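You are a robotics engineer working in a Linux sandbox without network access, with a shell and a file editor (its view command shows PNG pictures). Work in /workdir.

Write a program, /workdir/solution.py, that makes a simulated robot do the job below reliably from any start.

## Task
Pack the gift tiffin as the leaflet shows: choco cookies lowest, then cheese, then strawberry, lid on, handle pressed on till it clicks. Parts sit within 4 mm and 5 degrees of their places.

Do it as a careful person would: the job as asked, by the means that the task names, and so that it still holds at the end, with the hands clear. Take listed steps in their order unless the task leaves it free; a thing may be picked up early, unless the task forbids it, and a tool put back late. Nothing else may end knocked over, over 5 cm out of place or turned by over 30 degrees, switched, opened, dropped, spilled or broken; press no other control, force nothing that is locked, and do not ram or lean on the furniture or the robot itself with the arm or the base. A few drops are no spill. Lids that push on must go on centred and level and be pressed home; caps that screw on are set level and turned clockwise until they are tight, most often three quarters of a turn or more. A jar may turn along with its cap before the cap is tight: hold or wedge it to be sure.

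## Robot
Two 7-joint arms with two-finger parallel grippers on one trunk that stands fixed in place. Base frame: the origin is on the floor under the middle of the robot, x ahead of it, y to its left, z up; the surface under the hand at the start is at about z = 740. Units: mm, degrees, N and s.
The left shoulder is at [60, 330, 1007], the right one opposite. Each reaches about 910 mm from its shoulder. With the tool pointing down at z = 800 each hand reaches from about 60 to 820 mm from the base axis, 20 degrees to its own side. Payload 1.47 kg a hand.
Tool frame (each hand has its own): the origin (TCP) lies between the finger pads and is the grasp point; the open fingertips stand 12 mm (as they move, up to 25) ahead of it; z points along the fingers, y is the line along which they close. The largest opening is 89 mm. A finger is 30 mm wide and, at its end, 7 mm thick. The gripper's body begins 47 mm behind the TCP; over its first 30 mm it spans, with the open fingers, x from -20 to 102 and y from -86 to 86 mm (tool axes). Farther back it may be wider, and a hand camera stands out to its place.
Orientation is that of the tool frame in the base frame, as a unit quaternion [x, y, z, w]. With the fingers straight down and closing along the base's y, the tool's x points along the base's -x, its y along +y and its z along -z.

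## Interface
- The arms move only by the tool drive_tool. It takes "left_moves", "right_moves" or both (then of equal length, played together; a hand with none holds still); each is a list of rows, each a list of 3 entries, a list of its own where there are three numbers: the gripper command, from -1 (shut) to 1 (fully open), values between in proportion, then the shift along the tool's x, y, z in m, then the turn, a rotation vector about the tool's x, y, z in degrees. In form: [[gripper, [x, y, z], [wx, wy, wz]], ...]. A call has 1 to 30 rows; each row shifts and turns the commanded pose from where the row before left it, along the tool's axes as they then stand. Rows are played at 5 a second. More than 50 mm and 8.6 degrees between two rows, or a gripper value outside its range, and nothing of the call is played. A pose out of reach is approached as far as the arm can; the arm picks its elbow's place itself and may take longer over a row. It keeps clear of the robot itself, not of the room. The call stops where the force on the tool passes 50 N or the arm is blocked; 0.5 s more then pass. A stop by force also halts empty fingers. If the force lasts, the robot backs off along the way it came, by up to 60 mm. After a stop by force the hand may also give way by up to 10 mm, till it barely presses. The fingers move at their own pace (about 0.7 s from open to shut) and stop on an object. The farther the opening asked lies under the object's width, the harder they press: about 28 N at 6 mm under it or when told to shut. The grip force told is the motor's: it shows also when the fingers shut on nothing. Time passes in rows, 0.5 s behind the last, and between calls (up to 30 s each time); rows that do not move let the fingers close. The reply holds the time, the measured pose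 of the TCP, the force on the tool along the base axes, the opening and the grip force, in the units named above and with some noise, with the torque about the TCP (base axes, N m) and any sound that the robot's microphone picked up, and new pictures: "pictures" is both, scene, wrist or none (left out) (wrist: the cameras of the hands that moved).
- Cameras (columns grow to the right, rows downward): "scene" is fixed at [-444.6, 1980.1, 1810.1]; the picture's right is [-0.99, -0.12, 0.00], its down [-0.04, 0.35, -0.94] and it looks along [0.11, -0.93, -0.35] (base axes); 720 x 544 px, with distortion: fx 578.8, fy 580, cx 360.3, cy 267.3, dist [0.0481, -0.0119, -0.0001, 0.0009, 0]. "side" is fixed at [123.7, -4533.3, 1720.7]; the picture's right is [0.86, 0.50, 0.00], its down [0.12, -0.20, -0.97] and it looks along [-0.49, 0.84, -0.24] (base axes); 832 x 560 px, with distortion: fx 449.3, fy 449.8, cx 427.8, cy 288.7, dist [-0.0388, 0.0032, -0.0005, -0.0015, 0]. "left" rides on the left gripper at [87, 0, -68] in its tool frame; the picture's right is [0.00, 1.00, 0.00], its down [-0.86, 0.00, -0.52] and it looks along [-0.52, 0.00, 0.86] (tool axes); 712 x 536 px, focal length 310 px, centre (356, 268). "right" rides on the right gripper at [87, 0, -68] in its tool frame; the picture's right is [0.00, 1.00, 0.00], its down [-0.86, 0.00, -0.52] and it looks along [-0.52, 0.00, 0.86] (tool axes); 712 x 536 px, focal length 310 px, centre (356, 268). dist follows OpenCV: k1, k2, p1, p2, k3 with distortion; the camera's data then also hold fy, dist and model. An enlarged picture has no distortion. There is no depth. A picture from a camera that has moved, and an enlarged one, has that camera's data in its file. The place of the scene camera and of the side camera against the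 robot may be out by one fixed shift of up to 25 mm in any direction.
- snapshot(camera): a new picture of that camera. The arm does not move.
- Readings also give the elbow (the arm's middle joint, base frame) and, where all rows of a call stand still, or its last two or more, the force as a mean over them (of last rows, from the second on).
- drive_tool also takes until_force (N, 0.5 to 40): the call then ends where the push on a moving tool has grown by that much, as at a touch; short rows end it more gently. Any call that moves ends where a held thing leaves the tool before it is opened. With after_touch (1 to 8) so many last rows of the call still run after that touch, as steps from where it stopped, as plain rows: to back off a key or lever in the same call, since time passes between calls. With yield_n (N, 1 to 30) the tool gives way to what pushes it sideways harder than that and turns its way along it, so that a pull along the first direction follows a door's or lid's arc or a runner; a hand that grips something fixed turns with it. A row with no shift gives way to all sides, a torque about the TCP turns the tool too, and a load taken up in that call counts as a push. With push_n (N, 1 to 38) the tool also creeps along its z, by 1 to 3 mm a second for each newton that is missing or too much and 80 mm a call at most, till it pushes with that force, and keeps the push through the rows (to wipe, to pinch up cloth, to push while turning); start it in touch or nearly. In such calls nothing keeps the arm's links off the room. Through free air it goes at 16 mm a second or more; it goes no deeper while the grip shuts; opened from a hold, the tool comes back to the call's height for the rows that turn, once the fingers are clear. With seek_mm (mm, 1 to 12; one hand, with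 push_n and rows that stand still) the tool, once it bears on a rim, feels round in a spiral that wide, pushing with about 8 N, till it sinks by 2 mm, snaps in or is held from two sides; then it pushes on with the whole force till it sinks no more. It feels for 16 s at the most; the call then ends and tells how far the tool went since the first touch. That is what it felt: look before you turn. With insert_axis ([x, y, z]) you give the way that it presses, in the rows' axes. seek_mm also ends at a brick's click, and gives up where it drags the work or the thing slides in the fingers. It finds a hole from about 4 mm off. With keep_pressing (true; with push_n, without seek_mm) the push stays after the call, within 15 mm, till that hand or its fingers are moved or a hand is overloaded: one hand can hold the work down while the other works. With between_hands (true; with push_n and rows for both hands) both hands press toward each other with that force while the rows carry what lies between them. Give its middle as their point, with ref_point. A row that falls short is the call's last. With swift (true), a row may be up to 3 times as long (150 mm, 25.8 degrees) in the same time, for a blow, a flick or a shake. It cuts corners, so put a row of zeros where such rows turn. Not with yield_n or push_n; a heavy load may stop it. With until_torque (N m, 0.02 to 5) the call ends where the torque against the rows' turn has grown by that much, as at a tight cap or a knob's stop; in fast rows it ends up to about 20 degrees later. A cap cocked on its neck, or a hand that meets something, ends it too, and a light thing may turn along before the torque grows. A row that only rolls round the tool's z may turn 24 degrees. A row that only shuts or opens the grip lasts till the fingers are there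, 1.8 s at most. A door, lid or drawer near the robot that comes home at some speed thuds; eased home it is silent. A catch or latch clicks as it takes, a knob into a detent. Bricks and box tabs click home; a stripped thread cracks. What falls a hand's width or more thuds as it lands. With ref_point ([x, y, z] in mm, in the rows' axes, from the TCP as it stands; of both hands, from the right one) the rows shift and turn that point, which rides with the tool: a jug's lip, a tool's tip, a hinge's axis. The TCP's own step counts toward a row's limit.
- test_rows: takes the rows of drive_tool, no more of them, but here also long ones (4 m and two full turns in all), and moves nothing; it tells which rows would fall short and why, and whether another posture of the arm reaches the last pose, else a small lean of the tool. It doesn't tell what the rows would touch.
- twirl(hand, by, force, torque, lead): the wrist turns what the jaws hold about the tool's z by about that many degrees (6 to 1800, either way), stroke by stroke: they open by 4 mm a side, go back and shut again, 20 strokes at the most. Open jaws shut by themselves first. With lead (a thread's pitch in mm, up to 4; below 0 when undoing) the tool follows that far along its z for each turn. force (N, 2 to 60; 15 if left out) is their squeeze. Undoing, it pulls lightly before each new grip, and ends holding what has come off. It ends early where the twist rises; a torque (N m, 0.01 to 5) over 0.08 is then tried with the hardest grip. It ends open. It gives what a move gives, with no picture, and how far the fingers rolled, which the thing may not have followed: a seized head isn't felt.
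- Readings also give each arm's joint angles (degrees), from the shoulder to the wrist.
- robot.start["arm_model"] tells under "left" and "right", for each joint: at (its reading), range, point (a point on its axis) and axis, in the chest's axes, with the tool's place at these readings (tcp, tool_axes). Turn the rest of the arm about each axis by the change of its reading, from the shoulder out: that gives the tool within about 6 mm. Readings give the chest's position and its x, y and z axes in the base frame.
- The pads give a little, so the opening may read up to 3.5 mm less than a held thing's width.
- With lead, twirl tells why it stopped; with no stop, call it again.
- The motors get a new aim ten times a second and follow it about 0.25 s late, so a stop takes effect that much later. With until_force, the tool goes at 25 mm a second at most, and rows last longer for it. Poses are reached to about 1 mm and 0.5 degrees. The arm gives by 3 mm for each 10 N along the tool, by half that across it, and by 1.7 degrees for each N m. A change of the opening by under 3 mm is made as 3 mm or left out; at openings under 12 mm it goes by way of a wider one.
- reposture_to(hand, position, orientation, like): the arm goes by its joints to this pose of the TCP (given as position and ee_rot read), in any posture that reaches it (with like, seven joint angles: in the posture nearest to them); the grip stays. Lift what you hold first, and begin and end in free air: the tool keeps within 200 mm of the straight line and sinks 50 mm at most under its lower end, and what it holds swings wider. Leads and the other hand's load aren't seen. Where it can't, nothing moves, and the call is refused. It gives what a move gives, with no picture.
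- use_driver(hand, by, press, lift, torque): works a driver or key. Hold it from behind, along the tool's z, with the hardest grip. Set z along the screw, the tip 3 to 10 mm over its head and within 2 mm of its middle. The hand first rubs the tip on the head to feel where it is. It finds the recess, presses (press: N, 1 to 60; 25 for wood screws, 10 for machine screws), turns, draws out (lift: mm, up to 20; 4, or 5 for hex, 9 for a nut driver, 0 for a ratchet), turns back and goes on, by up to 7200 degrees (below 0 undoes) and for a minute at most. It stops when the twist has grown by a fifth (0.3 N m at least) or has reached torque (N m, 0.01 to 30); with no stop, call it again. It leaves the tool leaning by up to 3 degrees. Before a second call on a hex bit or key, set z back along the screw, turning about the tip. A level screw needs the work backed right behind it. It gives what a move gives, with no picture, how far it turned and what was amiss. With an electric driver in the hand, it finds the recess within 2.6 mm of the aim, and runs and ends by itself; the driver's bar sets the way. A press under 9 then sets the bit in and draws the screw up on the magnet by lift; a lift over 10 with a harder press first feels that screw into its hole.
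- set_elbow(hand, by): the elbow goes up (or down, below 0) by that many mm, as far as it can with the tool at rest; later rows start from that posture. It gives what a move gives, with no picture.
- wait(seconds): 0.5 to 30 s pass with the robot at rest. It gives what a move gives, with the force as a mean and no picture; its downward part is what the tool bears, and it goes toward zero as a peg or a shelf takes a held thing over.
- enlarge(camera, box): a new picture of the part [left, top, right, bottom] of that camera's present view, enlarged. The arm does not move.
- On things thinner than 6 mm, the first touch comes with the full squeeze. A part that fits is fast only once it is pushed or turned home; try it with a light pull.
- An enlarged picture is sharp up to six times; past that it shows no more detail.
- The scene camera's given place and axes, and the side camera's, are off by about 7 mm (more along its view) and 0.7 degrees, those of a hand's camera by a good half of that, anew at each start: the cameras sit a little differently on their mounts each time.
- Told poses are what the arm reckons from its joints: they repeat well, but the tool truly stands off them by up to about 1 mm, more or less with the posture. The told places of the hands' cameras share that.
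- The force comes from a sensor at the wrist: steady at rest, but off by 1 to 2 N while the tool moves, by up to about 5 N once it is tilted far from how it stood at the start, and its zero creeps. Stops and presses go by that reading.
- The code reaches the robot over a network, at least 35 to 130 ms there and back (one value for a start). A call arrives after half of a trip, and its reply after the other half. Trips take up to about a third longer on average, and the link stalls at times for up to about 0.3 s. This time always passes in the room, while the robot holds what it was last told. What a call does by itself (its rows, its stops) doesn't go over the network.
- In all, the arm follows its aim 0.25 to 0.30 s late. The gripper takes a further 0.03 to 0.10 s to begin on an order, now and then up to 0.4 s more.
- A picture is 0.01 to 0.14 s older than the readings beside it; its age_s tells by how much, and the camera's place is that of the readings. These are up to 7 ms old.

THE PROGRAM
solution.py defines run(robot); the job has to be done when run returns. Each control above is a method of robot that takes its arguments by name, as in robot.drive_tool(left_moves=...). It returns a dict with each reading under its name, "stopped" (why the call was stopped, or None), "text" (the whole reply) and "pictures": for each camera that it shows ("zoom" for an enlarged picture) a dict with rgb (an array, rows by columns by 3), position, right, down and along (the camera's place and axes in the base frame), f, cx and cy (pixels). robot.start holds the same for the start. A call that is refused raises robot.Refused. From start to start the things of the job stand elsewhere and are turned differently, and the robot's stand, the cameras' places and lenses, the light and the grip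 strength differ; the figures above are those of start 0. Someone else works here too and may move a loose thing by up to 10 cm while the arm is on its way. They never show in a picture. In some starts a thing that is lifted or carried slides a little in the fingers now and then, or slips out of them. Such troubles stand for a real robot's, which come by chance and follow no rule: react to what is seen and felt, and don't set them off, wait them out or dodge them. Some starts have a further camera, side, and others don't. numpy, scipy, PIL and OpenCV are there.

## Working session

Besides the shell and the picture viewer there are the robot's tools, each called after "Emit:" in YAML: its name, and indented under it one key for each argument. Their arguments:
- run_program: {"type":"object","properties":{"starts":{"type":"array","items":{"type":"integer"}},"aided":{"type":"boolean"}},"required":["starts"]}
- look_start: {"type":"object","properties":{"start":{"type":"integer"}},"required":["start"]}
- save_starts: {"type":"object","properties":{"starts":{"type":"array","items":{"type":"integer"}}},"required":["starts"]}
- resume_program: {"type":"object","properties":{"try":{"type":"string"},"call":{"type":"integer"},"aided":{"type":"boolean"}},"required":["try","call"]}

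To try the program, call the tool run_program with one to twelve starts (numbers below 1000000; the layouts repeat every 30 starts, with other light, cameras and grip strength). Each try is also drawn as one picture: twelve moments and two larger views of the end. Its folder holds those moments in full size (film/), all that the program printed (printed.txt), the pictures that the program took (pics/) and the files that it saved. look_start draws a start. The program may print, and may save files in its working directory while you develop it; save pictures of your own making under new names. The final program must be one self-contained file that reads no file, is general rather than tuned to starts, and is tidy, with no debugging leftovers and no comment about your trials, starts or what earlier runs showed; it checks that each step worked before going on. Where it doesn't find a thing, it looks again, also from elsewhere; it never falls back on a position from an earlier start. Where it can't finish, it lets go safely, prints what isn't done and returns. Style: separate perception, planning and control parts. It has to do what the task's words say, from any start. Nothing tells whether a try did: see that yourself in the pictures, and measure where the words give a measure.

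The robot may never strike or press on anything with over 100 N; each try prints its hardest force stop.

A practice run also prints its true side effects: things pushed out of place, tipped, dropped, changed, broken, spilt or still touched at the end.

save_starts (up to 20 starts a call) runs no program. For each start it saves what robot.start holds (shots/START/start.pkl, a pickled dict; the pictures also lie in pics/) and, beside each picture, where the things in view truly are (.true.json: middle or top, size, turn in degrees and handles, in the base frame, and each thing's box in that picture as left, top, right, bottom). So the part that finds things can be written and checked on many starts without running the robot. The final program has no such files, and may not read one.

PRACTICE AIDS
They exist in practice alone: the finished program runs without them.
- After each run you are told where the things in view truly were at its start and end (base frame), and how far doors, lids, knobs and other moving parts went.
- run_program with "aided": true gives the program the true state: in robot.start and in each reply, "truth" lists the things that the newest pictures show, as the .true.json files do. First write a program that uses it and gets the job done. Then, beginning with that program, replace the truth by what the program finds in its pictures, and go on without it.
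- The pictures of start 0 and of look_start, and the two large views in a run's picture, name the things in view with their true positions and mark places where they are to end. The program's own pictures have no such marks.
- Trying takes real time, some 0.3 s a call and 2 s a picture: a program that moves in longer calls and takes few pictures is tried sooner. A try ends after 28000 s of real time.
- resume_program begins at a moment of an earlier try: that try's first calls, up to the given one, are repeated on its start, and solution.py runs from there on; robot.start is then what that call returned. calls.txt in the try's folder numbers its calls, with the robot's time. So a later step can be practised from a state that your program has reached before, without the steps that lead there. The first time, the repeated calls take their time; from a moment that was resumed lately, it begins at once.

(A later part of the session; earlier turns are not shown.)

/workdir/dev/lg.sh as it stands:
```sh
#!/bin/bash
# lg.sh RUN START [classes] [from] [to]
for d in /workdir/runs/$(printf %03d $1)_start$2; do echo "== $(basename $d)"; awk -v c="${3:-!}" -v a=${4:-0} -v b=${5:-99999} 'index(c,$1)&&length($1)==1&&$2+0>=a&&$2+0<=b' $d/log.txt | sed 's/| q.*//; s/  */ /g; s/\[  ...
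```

```bash
cd /workdir/dev; ./lg.sh 17 66 '!>+.' 222 262 | cut -c1-140; ./lg.sh 17 60 '!>+.' 28 86 | cut -c1-140
```

```text
== 017_start66
. 222 t476 drive r n11 [444. -255.8 1080.4] e [-0. 0.1 0.4] 0.2 F [0.1 0.7 0.3] w 29.6 0.1 
+ 223 fit measure_rods None 0.58 0.58 vis 1.00 hue 0.66 moved [1.1 -0.1 0.] ERR [4.1 1. 0.5] yaw 1.8 tilt 0.0/0
+ 223 fit measure_rods None 0.88 0.88 vis 1.00 hue 0.81 moved [-1.1 0.1 0.] ERR [0.4 1.2 0.5] yaw 0.5 tilt 0.0/0
+ 223 fit measure_rods None 0.88 0.88 vis 1.00 hue 0.81 moved [0.3 -0. 0.] ERR [0.4 1. 0.5] yaw 0.5 tilt 0.0/0
+ 223 fit measure_rods None 0.78 0.78 vis 1.00 hue 0.80 moved [1.1 -0.1 -0.] ERR [-0.3 1. 0.5] yaw 1.2 tilt 0.0/0
+ 223 fit measure_rods None 0.67 0.67 vis 1.00 hue 0.48 moved [-1. 0.1 0.] ERR [-3.9 1.1 0.5] yaw 1.0 tilt 0.0/0
+ 224 held carrying 0.83 0.83 vis 0.45 hue 0.64 slid [0.3 -0. -1.] [-0.7 -0. 0.] ERR [0.2 0.2 0.6] yaw 0.0 tilt 0.8/0
+ 224 fit line_up frame 0.87 0.80 vis 0.70 hue 0.01 moved [-0.3 0.3 -0.] ERR [-0.2 1.4 0.5] yaw 0.5 tilt 0.0/0
. 225 t479 drive l n7 [487.6 93.9 986.] e [0.1 -0.1 0.6] 0.1 F [0. 0. -0.5] w 17.6 28.2 
. 226 t481 drive l n6 [487.3 94.3 979.1] e [-0.2 0.3 -0.5] 0.1 F [-0.2 0.2 -0.6] w 17.6 28.2 
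. 227 t482 drive l n5 [487.7 94.3 974.6] e [0. 0.6 0.] 0.1 F [-0.2 0.2 -0.7] w 17.6 27.8 
+ 228 t487 drive l n25 [488.1 93.7 960.1] e [0.7 0.4 7.5] 0.1 F [-0.4 0. 0.4] w 17.6 27.2 TOUCH 
. 229 t488 drive l n3 [487.9 93.9 960.1] e [-0. 0.2 2.] 0.0 F [-0.3 -0.7 3.1] w 17.6 27.7 
. 230 t490 drive l n3 [487.9 93.5 960.] e [0.1 0.1 3.9] 0.1 F [-0.1 0.7 6.] w 17.6 28.2 
. 231 t491 drive l n3 [488.2 93.4 959.9] e [0.4 -0.3 5.8] 0.2 F [-1.3 0.2 8.9] w 17.6 27.6 
. 232 t492 drive l n3 [488.2 93.2 959.9] e [0.9 -0.6 7.8] 0.4 F [-1.5 0.9 11.7] w 17.6 27.8 
. 233 t494 drive l n3 [488.2 93.3 959.8] e [1.5 -0.8 9.7] 0.5 F [-1.7 0.3 14.2] w 17.6 28.0 
. 234 t495 drive l n3 [488.1 93.1 959.9] e [2.1 -1.2 11.1] 0.7 F [-0.8 0.9 15.4] w 17.6 27.8 
! 235 t496 drive l n3 [487.8 93.1 959.1] e [2.1 -1.5 11.2] 0.8 F [-0.5 0.3 15.1] w 17.6 27.9 heard: snap 
. 236 t498 drive l n6 [487.7 93.1 959.1] e [-0.1 0. 0.] 0.2 F [0.5 0.1 -0.1] w 17.6 28.5 
. 237 t500 drive l n4 [487.8 93.1 959.1] e [0. 0. 0.] 0.1 F [0. 0.3 -0.3] w 30.4 0.1 
. 238 t502 drive l n7 [487.1 93.4 979.1] e [-0.5 0.2 0.] 0.1 F [-0.2 0. -0.5] w 30.4 0.1 
. 239 t504 drive l n7 [486.7 93.6 999.] e [-0.6 0.2 -0.1] 0.1 F [0.1 0.2 -0.4] w 30.4 0.0 
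. 240 t507 drive r n12 [401.1 -539.9 1079.5] e [1.1 0.1 -0.5] 0.4 F [0.3 0.7 -0.4] w 29.6 0.1 
. 241 t509 drive l n7 [539.2 143.9 1056.9] e [-0.5 -0.1 0.] 0.1 F [0.1 0.2 -0.4] w 30.4 0.0 
. 243 t512 drive r n11 [444.5 -256.1 1080.1] e [0.5 -0.2 0.1] 0.2 F [0.5 0.6 -0.2] w 29.6 0.0 
+ 244 fit measure_rods None 0.72 0.72 vis 1.00 hue 0.87 moved [1.2 -0.1 -0.] ERR [4.2 1. 0.5] yaw 1.4 tilt 0.0/0
+ 244 fit measure_rods None 0.72 0.72 vis 1.00 hue 0.87 moved [0.3 -0. 0.] ERR [1.9 1. 0.5] yaw -0.9 tilt 0.0/0
+ 244 fit measure_rods None 0.70 0.70 vis 1.00 hue 0.81 moved [-0.2 0. 0.] ERR [-0.1 1.1 0.5] yaw 1.0 tilt 0.0/0
+ 244 fit measure_rods None 0.65 0.65 vis 1.00 hue 0.80 moved [0.4 -0. 0.] ERR [-1. 1. 0.5] yaw 1.9 tilt 0.0/0
+ 244 fit measure_rods None 0.67 0.67 vis 1.00 hue 0.71 moved [-0.1 0. 0.] ERR [-3. 1.1 0.5] yaw -0.0 tilt 0.0/0
+ 244 best find carrying 0.88 0.68 vis 1.00 hue 0.16 moved [-0.6 5.9 -5.4] tilt 3.1 ERR [-0.8 5.7 -5.8] yaw -0.1 tilt 3.1/0
+ 245 fit follow frame 0.87 0.60 vis 1.00 hue 0.09 moved [0.3 0.7 -0.] ERR [0.4 1.8 0.5] yaw 0.6 tilt 0.0/0
+ 245 fit measure_rods None 0.61 0.61 vis 1.00 hue 0.11 moved [-0.7 1.5 -0.] ERR [-0.4 3.3 0.5] yaw 0.5 tilt 0.0/0
> 245 pick right handle True
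. 246 t517 drive l n21 [379.6 559.8 1099.6] e [-0.4 -0.2 -0.4] 0.2 F [0. 0.2 -0.2] w 30.4 0.0 
. 247 t524 drive r n28 [489.2 139.8 984.7] e [0.1 -0.2 -0.3] 0.3 F [0.1 0.6 -0.2] w 88.8 0.0 
+ 248 fit follow carrying 0.84 0.60 vis 1.00 hue 0.11 moved [1.7 0.7 0.1] ERR [0.9 6.5 -5.7] yaw 0.1 tilt 3.0/0
. 249 t528 drive r n11 [490.3 142.8 1002.9] e [-0.5 -0.2 0.3] 0.2 F [-0.1 0.6 0.1] w 29.6 0.1 
+ 250 fit follow carrying 0.87 0.65 vis 1.00 hue 0.11 moved [-0.1 -0.1 0.1] ERR [0.7 6.2 -5.6] yaw -0.2 tilt 3.4/0
. 251 t533 drive r n18 [490.3 140.7 957.8] e [-0.6 0.1 0.2] 0.3 F [-0.1 0.5 -0.1] w 29.6 0.1 
. 252 t534 drive r n4 [490.5 140.7 957.9] e [-0.4 0.1 0.3] 0.3 F [1.1 0.8 0.2] w 17.6 28.1 
. 253 t536 drive r n8 [491.4 140.5 1027.8] e [0.5 -0.1 0.2] 0.2 F [0.5 0.7 -7.3] w 17.6 27.9 
! 254 held carrying 0.97 0.87 vis 0.38 hue 0.49 slid [-8.6 0.2 -6.4] [-0.4 14. 0.5] ERR [-0.4 1.2 -0.] yaw -0.4 tilt 10.9/11
> 254 seat
. 255 t542 drive r n22 [505.3 70.6 991.4] e [-0.1 -0.7 -0.2] 0.3 F [0.3 0.5 -7.4] w 17.6 27.9 
. 256 t543 drive r n3 [505.1 70.9 984.8] e [-0.3 -0.4 0.2] 0.6 F [0.1 0.7 -7.7] w 17.6 27.7 
. 257 t546 drive r n12 [442.8 -253.6 1080.1] e [-1. 0.1 0.1] 0.1 F [0.2 0.6 -7.6] w 17.6 27.1 
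+ 258 fit measure_rods None 0.13 0.13 vis 1.00 hue 0.70 moved [0. -0. 0.] ERR [56.7 334.3 -131.5] yaw -3.5 tilt 0.0/9
+ 258 fit measure_rods None 0.15 0.15 vis 1.00 hue 0.68 moved [-0.1 0. 0.] ERR [55. 334.3 -131.5] yaw -3.4 tilt 0.0/9
+ 258 fit measure_rods None 0.12 0.12 vis 1.00 hue 0.71 moved [-0.1 0. 0.] ERR [53.6 334.3 -131.5] yaw -3.3 tilt 0.0/9
+ 258 fit measure_rods None 0.13 0.13 vis 1.00 hue 0.69 moved [-0.2 0. 0.] ERR [51.9 334.3 -131.5] yaw -3.5 tilt 0.0/9
+ 258 fit measure_rods None 0.14 0.14 vis 1.00 hue 0.69 moved [-0.2 0. 0.] ERR [50.4 334.3 -131.5] yaw -3.8 tilt 0.0/9
! 259 held carrying 0.70 0.70 vis 0.41 hue 0.97 slid [-2.8 -0. -5.3] [-5.4 21.1 0.7] ERR [-0.8 7.1 10.8] yaw 1.2 tilt 11.0/9
+ 259 fit line_up frame 0.21 0.29 vis 0.87 hue 0.63 moved [1.7 11.1 0.] ERR [55.3 345.4 -131.5] yaw -5.6 tilt 0.0/9
. 260 t551 drive r n17 [422.1 112.9 1056.1] e [-0.5 0.1 -0.8] 0.2 F [0.3 0.4 -7.4] w 17.6 28.0 
+ 261 fit follow frame 0.07 0.19 vis 1.00 hue 0.92 moved [-1.4 0.2 0.] ERR [79.2 -16.5 -91.5] yaw -37.8 tilt 0.0/8
! 261 locate carrier False follow
! 261 hunt carrier
. 262 t556 drive r n21 [399.8 -540.7 1080.1] e [-0.2 -0.7 0.1] 0.2 F [-0.4 0.6 -7.4] w 18.0 27.8 
== 017_start60
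. 28 t68 drive l n18 [354.7 104.1 963.5] e [-0.1 -0.2 -0.1] 0.3 F [0.2 0.3 -1.1] w 5.0 27.5 
. 29 t69 drive l n3 [354.7 104.1 956.8] e [-0.1 -0.2 0.2] 0.3 F [0.4 0.3 -1.] w 5.0 27.0 
! 30 held enamel tin 0.72 0.91 vis 0.65 hue 0.03 slid [-0.1 -0. 7.] [0.2 -1.6 -1.1] ERR [-4. -0.6 1.9] yaw -0.5 tilt 1.5/1
+ 30 fit line_up frame 0.67 0.89 vis 0.66 hue 0.01 moved [-0.4 -0.7 -0.] ERR [-1.3 -3. 0.5] yaw 0.4 tilt 0.0/0
. 31 t71 drive l n3 [353.3 104.1 963.5] e [-0.9 -0.2 -0.1] 0.1 F [0.6 0.1 -1.2] w 5.0 26.9 
+ 32 held enamel tin 0.72 0.90 vis 0.65 hue 0.02 slid [-0. -0. -0.] [0. 0. 0.] ERR [-4.9 -0.3 1.5] yaw -0.5 tilt 0.0/2
+ 32 fit line_up frame 0.71 0.90 vis 0.65 hue 0.01 moved [-0.6 -0.4 0.] ERR [-1.5 -2.7 0.5] yaw 0.4 tilt 0.0/0
. 33 t72 drive l n3 [354.4 104.5 960.7] e [0.2 0.2 0.1] 0.1 F [-0.1 0.2 -0.7] w 5.0 26.9 
. 34 t75 drive l n9 [354. 104.6 930.4] e [-0.2 0.3 -0.2] 0.2 F [0. 0.1 -0.8] w 5.0 26.9 
. 35 t77 drive l n6 [354.1 103.9 920.6] e [-0.3 -0.1 -0.] 0.2 F [0.3 0.2 -0.8] w 5.0 26.7 
+ 36 t78 drive l n12 [354.1 104.2 918.4] e [-0.5 -0.2 11.8] 0.5 F [0.4 -0.3 -1.2] w 5.0 27.2 TOUCH 
! 36 TROUBLE the tin stopped 127 mm above the seat
> 36 recover tin
+ 37 t79 wait l n0 [354.1 104.1 918.8] e [0. -0.1 0.4] 0.6 F [0.2 0.2 -0.9] w 5.0 26.6 
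. 38 t82 drive l n8 [354.4 103.4 971.6] e [0.3 -0.8 0.9] 0.6 F [0.4 0.3 -1.1] w 5.0 26.7 
> 38 seat
. 39 t84 drive l n8 [305.1 193.9 1030.5] e [-0.6 0.2 -0.3] 0.3 F [0.2 0.2 -0.9] w 5.0 26.4 
+ 40 fit follow frame 0.79 0.85 vis 1.00 hue 0.01 moved [2.3 -0.6 0.] ERR [-0.6 -1.9 -0.5] yaw 0.2 tilt 0.0/0
+ 40 fit measure_rods None 0.82 0.82 vis 1.00 hue 0.32 moved [-0. -0.1 0.] ERR [-0.6 -2. -0.5] yaw 0.3 tilt 0.0/0
. 41 t86 drive l n8 [357.1 103.4 971.2] e [0. -0.2 0.6] 0.2 F [0.2 0. -1.] w 5.0 26.5 
. 42 t88 drive l n3 [357.2 103.7 963.6] e [0.1 0.1 -0.] 0.1 F [0. -0.1 -0.7] w 5.0 26.9 
! 43 held enamel tin 0.72 0.91 vis 0.65 hue 0.02 slid [-0.1 -0. 4.5] [0.2 -0. 0.4] ERR [-4.4 -0.2 1.] yaw -0.1 tilt 0.6/2
+ 43 fit line_up frame 0.70 0.89 vis 0.62 hue 0.03 moved [-1.3 -0.6 0.] ERR [-1.9 -2.6 -0.5] yaw 1.1 tilt 0.0/0
. 44 t89 drive l n3 [357.1 103.5 968.] e [0.1 -0.2 -0.2] 0.4 F [0. -0.2 -1.2] w 5.0 26.8 
+ 45 held enamel tin 0.72 0.91 vis 0.65 hue 0.02 slid [0. -0. 0.] [0. -0. -0.] ERR [-4.7 0. 1.4] yaw -0.6 tilt 0.0/3
+ 45 fit line_up frame 0.70 0.91 vis 0.62 hue 0.02 moved [-1.2 -0.3 -0.] ERR [-1.8 -2.4 -0.5] yaw 1.3 tilt 0.0/0
. 46 t91 drive l n3 [356.9 103.7 965.2] e [-0. 0. 0.1] 0.4 F [0. 0.5 -0.7] w 5.0 26.6 
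. 47 t94 drive l n8 [357.5 103.5 935.4] e [0.6 -0.2 0.2] 0.7 F [0. 0.1 -0.6] w 5.0 26.7 
. 48 t96 drive l n6 [356.4 103.5 925.7] e [0. -0.4 0.5] 0.5 F [-0.5 0.4 0.1] w 5.0 26.6 
+ 49 t97 drive l n12 [356.3 103.8 924.4] e [-0.6 -0.2 13.2] 0.4 F [0. -0.2 -1.1] w 5.0 26.5 TOUCH 
! 49 TROUBLE the tin stopped 128 mm above the seat
> 49 recover tin
+ 50 t98 wait l n0 [356.4 103.9 924.3] e [0.1 0.1 -0.1] 0.0 F [0. -0.1 -1.2] w 5.0 27.1 
. 51 t100 drive l n8 [356.6 103.6 974.8] e [0.3 -0.2 -0.8] 0.0 F [0.5 0.1 -1.3] w 5.0 26.6 
> 51 seat
. 52 t102 drive l n8 [306.6 192.2 1030.5] e [-0.8 -0.2 -0.3] 0.4 F [0.2 0.3 -1.2] w 5.0 26.6 
+ 53 fit follow frame 0.79 0.83 vis 1.00 hue 0.01 moved [1.7 -0.5 0.] ERR [0.1 -2.5 -0.5] yaw -0.3 tilt 0.0/0
+ 53 fit measure_rods None 0.80 0.80 vis 1.00 hue 0.31 moved [-0.1 -0.1 0.] ERR [0.1 -2.7 -0.5] yaw -0.2 tilt 0.0/0
. 54 t105 drive l n8 [359. 103.3 974.6] e [0. 0.2 -0.6] 0.1 F [0.2 -0.1 -1.] w 5.0 26.8 
. 55 t106 drive l n3 [359.3 103.4 968.3] e [0.3 0.3 0.1] 0.2 F [0.3 0.1 -0.8] w 5.0 26.7 
+ 56 held enamel tin 0.71 0.91 vis 0.65 hue 0.02 slid [-0. -0. -0.2] [0. -0.2 0.] ERR [-3.9 -0.4 0.8] yaw -0.2 tilt 0.5/2
+ 56 fit line_up frame 0.69 0.89 vis 0.62 hue 0.02 moved [-1.4 -0.1 0.] ERR [-1.3 -2.7 -0.5] yaw 0.8 tilt 0.0/0
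. 57 t108 drive l n3 [359.1 102.8 965.2] e [0.1 -0.3 -0.] 0.3 F [0.7 -0.1 -1.] w 5.0 26.5 
. 58 t110 drive l n9 [359.2 103.2 935.2] e [0.2 0.1 0.2] 0.3 F [0.3 0.3 -1.1] w 5.0 27.2 
. 59 t112 drive l n6 [358.5 102.6 924.6] e [-0.3 -0.3 -0.4] 0.1 F [-0.8 0.4 -0.2] w 5.0 27.1 
. 60 t115 drive l n12 [359.2 103.6 910.7] e [-0. 0.2 -0.3] 0.2 F [0. 0.2 -0.8] w 5.0 26.9 
. 61 t121 drive l n24 [359.8 102.9 802.9] e [0.8 0.1 -1.1] 0.2 F [0.1 0.2 -0.7] w 5.0 26.7 
+ 62 t123 drive l n17 [359.4 102.5 799.3] e [1.2 -0.5 9.3] 0.3 F [0. 0.3 -0.1] w 5.0 27.1 TOUCH 
+ 63 held enamel tin 0.78 0.87 vis 0.65 hue 0.01 slid [-0.2 -0. -0.5] [0. 0.1 0.3] ERR [-4.7 -0.2 1.4] yaw -0.4 tilt 0.3/2
! 63 TROUBLE the tin stopped 4 mm above the seat
> 63 recover tin
+ 64 t124 wait l n0 [359.5 102.5 799.4] e [0.1 -0. 0.1] 0.1 F [-0.1 0.3 -0.6] w 5.0 27.4 
. 65 t129 drive l n20 [358.3 104.5 974.5] e [-1.1 2. 0.] 0.3 F [-0.1 0.3 -1.3] w 5.0 26.8 
> 65 seat
. 66 t132 drive l n8 [307.6 191.8 1030.1] e [-0.9 0.7 -0.7] 0.4 F [0.3 0. -1.1] w 5.0 26.5 
+ 67 fit follow frame 0.80 0.85 vis 1.00 hue 0.01 moved [3.3 -1. 0.] ERR [-0.6 -1.7 -0.5] yaw 0.1 tilt 0.0/0
+ 67 fit measure_rods None 0.83 0.83 vis 1.00 hue 0.32 moved [-0.1 -0.2 -0.] ERR [-0.7 -1.8 -0.5] yaw 0.1 tilt 0.0/0
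. 68 t134 drive l n8 [362.7 102. 974.1] e [0. 0.1 -0.4] 0.1 F [0.4 0.2 -0.8] w 5.0 26.9 
. 69 t135 drive l n3 [362.6 102.5 967.4] e [-0.1 0.6 -0.1] 0.2 F [0.3 0.2 -0.8] w 5.0 26.2 
+ 70 held enamel tin 0.72 0.90 vis 0.65 hue 0.02 slid [0.1 -0. 0.5] [0. -0.1 -0.2] ERR [-4. -0.3 1.1] yaw -0.8 tilt 0.7/2
+ 70 fit line_up frame 0.72 0.92 vis 0.62 hue 0.02 moved [-1.3 -0.3 0.] ERR [-2. -2.1 -0.5] yaw 1.1 tilt 0.0/0
. 71 t137 drive l n3 [362.8 102.5 964.1] e [0.3 0.6 -0.3] 0.3 F [0.1 0.3 -0.9] w 5.0 27.0 
. 72 t139 drive l n8 [362.5 101.3 935.4] e [-0. -0.6 0.4] 0.3 F [0.1 0.3 -0.7] w 5.0 26.8 
. 73 t141 drive l n6 [362.3 102.2 925.1] e [-0.2 -0.3 0.1] 0.3 F [-0.1 0.6 -0.6] w 5.0 26.7 
. 74 t144 drive l n12 [362.9 102.7 911.1] e [0.2 0.5 0.1] 0.5 F [-0.3 -0.1 -1.2] w 5.0 27.0 
. 75 t150 drive l n24 [363.7 101.2 802.9] e [1.4 -0.2 -1.1] 0.5 F [0. 0. -0.9] w 5.0 26.8 
+ 76 t152 drive l n17 [364. 101.8 799.9] e [2.7 -0.3 9.9] 0.4 F [0. 0.2 0.4] w 5.0 26.6 TOUCH 
+ 77 held enamel tin 0.76 0.87 vis 0.65 hue 0.02 slid [-0.1 -0. -0.5] [0. -0.1 0.1] ERR [-4.5 -0.3 1.5] yaw -0.8 tilt 0.7/2
! 77 TROUBLE the tin stopped 4 mm above the seat
> 77 recover tin
+ 78 t153 wait l n0 [364.1 101.7 800.] e [0.1 -0.1 0.1] 0.0 F [-0.2 0.5 0.1] w 5.0 27.2 
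! 79 t156 drive l n20 [364.2 101.8 898.1] e [0.2 0. -76.9] 0.2 F [-0.1 0.1 0.] w 0.0 22.1 LEFT-TOOL 
! 79 TROUBLE stopped in row 11 (left hand): the held thing left the tool; the commanded pose is now the measured one
> 79 recover tin
+ 80 t157 wait l n0 [364.2 101.8 898.1] e [-0. -0. 0.] 0.1 F [0. 0.3 0.1] w 0.0 22.7 
. 81 t158 drive l n4 [364.2 101.8 898.1] e [-0. -0. 0.] 0.1 F [0. 0.3 0.] w 15.8 0.0 
. 82 t161 drive l n11 [363.7 102.5 984.9] e [-0.5 0.7 -0.1] 0.1 F [0.3 -0.1 0.2] w 15.8 0.1 
. 83 t163 drive l n7 [310.8 189.2 1030.6] e [-0.8 -0.5 -0.2] 0.2 F [-0.1 0.4 0.1] w 15.8 0.0 
+ 84 best find enamel tin 0.95 0.89 vis 1.00 hue 0.03 moved [5.6 -1.2 4.1] tilt 0.8 ERR [0.1 -2.3 3.6] yaw -0.4 tilt 0.8/0
+ 85 fit follow frame 0.18 0.65 vis 1.00 hue 0.20 moved [0.4 -3.2 -0.] ERR [-5.3 -3. -0.5] yaw -0.2 tilt 0.0/0
! 85 locate carrier False follow
! 85 hunt carrier
. 86 t167 drive l n11 [349.8 100.8 1046.3] e [-0.2 0.1 -0.9] 0.3 F [0.4 -0.3 0.2] w 15.8 0.2 
```

```bash
cd /workdir/dev; wc -l src/*.py; cat src/1_geometry.py src/2_shapes.py
```

```text
   83 src/1_geometry.py
  183 src/2_shapes.py
  444 src/3_perception.py
  272 src/4_planning.py
  126 src/5_control.py
  431 src/6_job.py
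 1539 total
"""Packs the gift tiffin: three tins with their cookies on the frame, then the lid and the handle.

Units are mm, degrees and N. A pose is a 4 x 4 matrix, in the base frame unless said otherwise.
Sections: geometry, part shapes, perception, planning, control, the job.
"""
import itertools
from contextlib import suppress
from dataclasses import dataclass, field, replace

import cv2
import numpy as np
from scipy import ndimage
from scipy.optimize import least_squares
from scipy.spatial.transform import Rotation


class Trouble(Exception):
    """A step did not work out."""


# ======================================================================================
# Geometry
# ======================================================================================

X, Y, Z = np.eye(3)


def unit(vectors):
    return vectors / (np.linalg.norm(vectors, axis=-1, keepdims=True) + 1e-9)


def wrap(angle):
    return (angle + 180) % 360 - 180


def heading(vector):
    return np.degrees(np.arctan2(vector[1], vector[0]))


def rotation(turn):
    return Rotation.from_rotvec(turn, degrees=True).as_matrix()


def turn_of(pose):
    return Rotation.from_matrix(pose[:3, :3]).as_rotvec(degrees=True)


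def turn_between(a, b):
    """The shortest turn that takes direction a to direction b."""
    axis = np.cross(a, b)
    return unit(axis) * np.degrees(np.arctan2(np.linalg.norm(axis), a @ b))


def make_pose(place=(0, 0, 0), turn=(0, 0, 0)):
    pose = np.eye(4)
    pose[:3, :3], pose[:3, 3] = rotation(turn), place
    return pose


def shift(x=0.0, y=0.0, z=0.0):
    return make_pose((x, y, z))


def spin(turn):
    return make_pose(turn=turn)


def inverse(pose):
    return np.linalg.inv(pose)


def transform(pose, points):
    return points @ pose[:3, :3].T + pose[:3, 3]


def distance(a, b):
    return np.linalg.norm(a[:3, 3] - b[:3, 3])


def tilt_of(pose):
    return np.degrees(np.arccos(np.clip(pose[2, 2], -1, 1)))


# ======================================================================================
# Shapes of the parts and of the hand
# ======================================================================================
# An outline is an array with one row for each edge point. Its columns are:
PLACE = slice(0, 3)
TANGENT = slice(3, 6)
OUTWARD = slice(6, 9)     # of a square edge, to tell whether it is hidden; else zeros
BAR = slice(9, 10)        # the radius of the round bar whose side the edge is; else zero
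COLOUR = slice(10, 13)    # the change across it: brightness, red over green, green over blue
ANY_COLOUR = (0, 0, 0)

TABLE, TABLE_HUE = 740.0, (0.21, 0.32)
FRAME_PLATE, ROD_TOP, ROD_OFFSET = 4.0, 161.0, 57.0
TIN_HEIGHT, TIN_PITCH, TIN_FLOOR, TIN_WALL, EAR_TOP = 45.0, 42.0, 7.5, 43.5, 40.0
COOKIE_HEIGHT, COOKIE_TOP, COOKIE_WIDTH = 24.5, 27.5, 53.5
LID_PLUG, LID_HEIGHT = 6.0, 33.0
HANDLE_LEG, GRIP_RADIUS, SOCKET_DEPTH = 58.0, 9.0, 14.0


def edge_rows(points, tangents, colour=ANY_COLOUR, bar=0.0, outward=(0, 0, 0)):
    rows = np.zeros((len(points), 13))
    rows[:, PLACE], rows[:, TANGENT], rows[:, BAR] = points, tangents, bar
    rows[:, OUTWARD], rows[:, COLOUR] = unit(np.array(outward)), unit(np.array(colour))
    if bar:
        rows = np.repeat(rows, 2, axis=0)
        rows[::2, TANGENT] *= -1
    return rows


def arc(radius, centre, span=(0, 360), axes=(X, Y), outward=(0, 0), step=3, **style):
    """A circle or a part of one; outward is given along its radius and along its axis."""
    count = max(8, int(np.radians(span[1] - span[0]) * radius / step))
    angles = np.radians(span[0] + (np.arange(count)[:, None] + 0.5) / count * (span[1] - span[0]))
    radial, axis = np.cos(angles) * axes[0] + np.sin(angles) * axes[1], np.cross(*axes)
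    return edge_rows(centre + radius * radial, np.cross(axis, radial),
                     outward=outward[0] * radial + outward[1] * axis, **style)


def lines(corners, step=3, **style):
    rows = []
    for a, b in itertools.pairwise(np.array(corners, float)):
        count = max(2, int(np.linalg.norm(b - a) / step))
        points = a + (np.arange(count)[:, None] + 0.5) / count * (b - a)
        rows.append(edge_rows(points, unit(b - a), **style))
    return np.vstack(rows)


def block(centre, size):
    corners = np.array(list(itertools.product((-0.5, 0.5), repeat=3)))
    return np.vstack([lines([centre + a * size, centre + b * size], outward=a + b)
                      for a, b in itertools.combinations(corners, 2) if np.abs(a - b).sum() == 1])


def placed(pose, outline):
    turned = (outline[:, :9].reshape(-1, 3, 3) @ pose[:3, :3].T).reshape(-1, 9)
    turned[:, PLACE] += pose[:3, 3]
    return np.c_[turned, outline[:, 9:]]


def colourless(outline):
    """The outline as it shows before any background."""
    return np.c_[outline[:, :COLOUR.start], 0 * outline[:, COLOUR]]


def both_ends(*outlines):
    one = np.vstack(outlines)
    return np.vstack([one, placed(spin(180 * Z), one)])


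def tab(end, half, z):
    return lines([(50.5, -half, z), (end, -half, z), (end, half, z), (50.5, half, z)], step=2)


@dataclass(eq=False)
class Shape:
    """A part is spotted by its main outline and its hue; the details tell how it is turned.

    core is a cylinder (axis, radius, from, to) that hides the edges behind it; bulk holds
    further points that only count for the room the part takes.
    """
    main: np.ndarray
    hue: tuple
    details: np.ndarray = field(default_factory=lambda: np.zeros((0, 13)))
    main_yaws: range = range(1)
    detail_yaws: range = range(1)
    resting: np.ndarray = field(default_factory=lambda: np.eye(4))
    core: tuple = (Z, 0, 0, 0)
    bulk: np.ndarray = field(default_factory=lambda: np.zeros((0, 13)))

    def __post_init__(self):
        self.outline = np.vstack([self.main, self.details])
        self.points = np.vstack([self.outline, self.bulk])[:, PLACE]

    def hidden_from(self, eye):
        axis, radius, low, high = self.core
        points = self.outline[:, None, PLACE]
        samples = points + np.arange(0, 125, 5)[:, None] * unit(eye - points)
        along = samples @ axis
        near_axis = (samples ** 2).sum(axis=2) - along ** 2 < radius ** 2
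        inside = near_axis & (low < along) & (along < high)
        return inside.any(axis=1) & ~inside[:, 0]


def cookie_shape(colour, hue):
    """The far half of the top cookie's edge and the near half of the paper cup's rim."""
    return Shape(arc(25, COOKIE_HEIGHT * Z, outward=(-1, -0.75), step=2, colour=colour), hue,
                 arc(26.1, 14 * Z, outward=(1, -0.7), step=2, colour=(0.9, -0.3, -0.2)),
                 bulk=arc(26, 0 * Z))


def tin_level(number):
    return FRAME_PLATE + number * TIN_PITCH


def rods(above, count=14):
    ends = [(ROD_OFFSET, 0, above + 3), (ROD_OFFSET, 0, ROD_TOP - 5)]
    return both_ends(lines(ends, (ROD_TOP - 8 - above) / count, bar=2.5))


def stack_shape(number, top, hue):
    """The frame with tins on it up to the one with this number, whose top is given."""
    level = tin_level(number)
    return Shape(placed(shift(z=level), top), hue,
                 np.vstack([placed(shift(z=level), EARS), rods(level + EAR_TOP)]),
                 detail_yaws=range(0, 180, 9), core=(Z, 43, 0, level + TIN_HEIGHT - 4))


EARS = both_ends(tab(68, 9, EAR_TOP), arc(5.3, (ROD_OFFSET, 0, EAR_TOP), step=2))
TIN = Shape(arc(44.9, (TIN_HEIGHT - 2.4) * Z, colour=(0.94, 0.12, 0.32), bar=1.6), (0.1, 0.26),
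            EARS, detail_yaws=range(0, 180, 9), core=(Z, 43, 0, TIN_HEIGHT - 4), bulk=arc(45, 0 * Z))
LID = Shape(arc(47, (LID_PLUG + 1.5) * Z, colour=(0.05, 1, -0.15)), (-0.7, 0.49),
            arc(9.9, (LID_HEIGHT - 2.3) * Z, outward=(-1, -0.75), step=1.5, colour=(0.3, -0.7, 0.6)),
            bulk=arc(41, 0 * Z))
FRAME = Shape(arc(49.8, FRAME_PLATE * Z, colour=(-0.15, 0.6, 0.75)), (0.0, 0.06),
              np.vstack([both_ends(tab(66.8, 9.9, FRAME_PLATE)), rods(12, 20)]),
              detail_yaws=range(0, 180, 6))
STACKS = [stack_shape(number, TIN.main, TIN.hue) for number in range(3)]
LIDDED_STACK = stack_shape(2, placed(shift(z=TIN_HEIGHT - LID_PLUG), LID.main), LID.hue)
COOKIES = {'choco': cookie_shape((0.9, -0.4, 0.05), (0.44, 0.34)),
           'cheese': cookie_shape((-0.25, -0.15, -0.96), (0.42, 1.45)),
           'strawberry': cookie_shape((-0.45, -0.77, 0.44), (0.79, 0.03))}
HANDLE = Shape(lines([(-30, 0, 0), (30, 0, 0)], colour=(0.3, -0.6, -0.7), bar=GRIP_RADIUS),
               (0.64, 0.77),
               both_ends(arc(7, 34.3 * X, axes=(Y, Z), outward=(1, 1)),
                         arc(19, (38, 0, -19), (0, 90), (X, Z), bar=2.1),
                         lines([(ROD_OFFSET, 0, -19), (ROD_OFFSET, 0, -35)], bar=2.1),
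                         block((ROD_OFFSET, 0, 10.5 - HANDLE_LEG), (12.4, 12.4, 20.6))),
               range(0, 180, 10), range(0, 360, 180), make_pose(GRIP_RADIUS * Z, 90 * X),
               (X, GRIP_RADIUS, -33, 33))
REST = Shape(lines([(-75, -30, 12), (75, -30, 12), (75, 30, 12), (-75, 30, 12), (-75, -30, 12)],
                   colour=(-0.85, 0, -0.5)), (0.29, 0.57), main_yaws=range(0, 180, 5),
             bulk=both_ends(arc(3, (ROD_OFFSET, 0, 25)),
                            *(lines([(-75, y, 12), (75, y, 12)], 6) for y in range(3, 30, 6))))
RODS = both_ends(lines([(ROD_OFFSET, 0, 0), (ROD_OFFSET, 0, ROD_TOP + 2)], 4))[:, PLACE]

CAMERA_IN_TOOL = make_pose((86.82, 0, -67.6), -31.144 * Y) @ spin(90 * Z)
FULL_OPENING = 89.0


def fingertip(opening):
    """How far the fingertips stand ahead of the TCP."""
    return np.interp(opening, (0, 20, 54, 70, 89), (24.5, 25, 21.5, 18, 11.5))


def finger_boxes(opening):
    """Both fingers as boxes (lowest corner, highest corner) in the tool frame."""
    gap, tip = opening / 2, fingertip(opening)
    one = np.array([[(-16, gap, tip - 40), (16, gap + 7, tip)],
                    [(-9, gap, tip - 50), (9, gap + 14, tip - 10)],
                    [(-16, gap, tip - 60), (16, gap + 16, tip - 40)],
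                    [(-16, gap, tip - 68), (16, gap + 28, tip - 50)],
                    [(-20, gap, tip - 80), (20, max(gap + 42, 62), tip - 60)]])
    return np.vstack([one, np.sort(one * (1, -1, 1), axis=1)])


PAD_EDGES = Shape(np.vstack([lines(line, 1) for y in (-44.35, 44.35) for line in (
    [(-10, y, 10.7), (10, y, 10.7)], [(-14.1, y, 6), (-14.1, y, -22)])]), (0, 0))
PALM_BOX = np.array([(-20, -60, -50), (24, 60, -47)])
BODY_BOXES = np.array([[(-28, -52, -100), (28, 52, -47)], [(-40, -52, -400), (40, 52, -100)],
                       [(-58, -16, -125), (0, 16, -85)], [(0, -6, -135), (90, 6, -90)],
                       [(74, -14, -102), (114, 14, -66)]])
```

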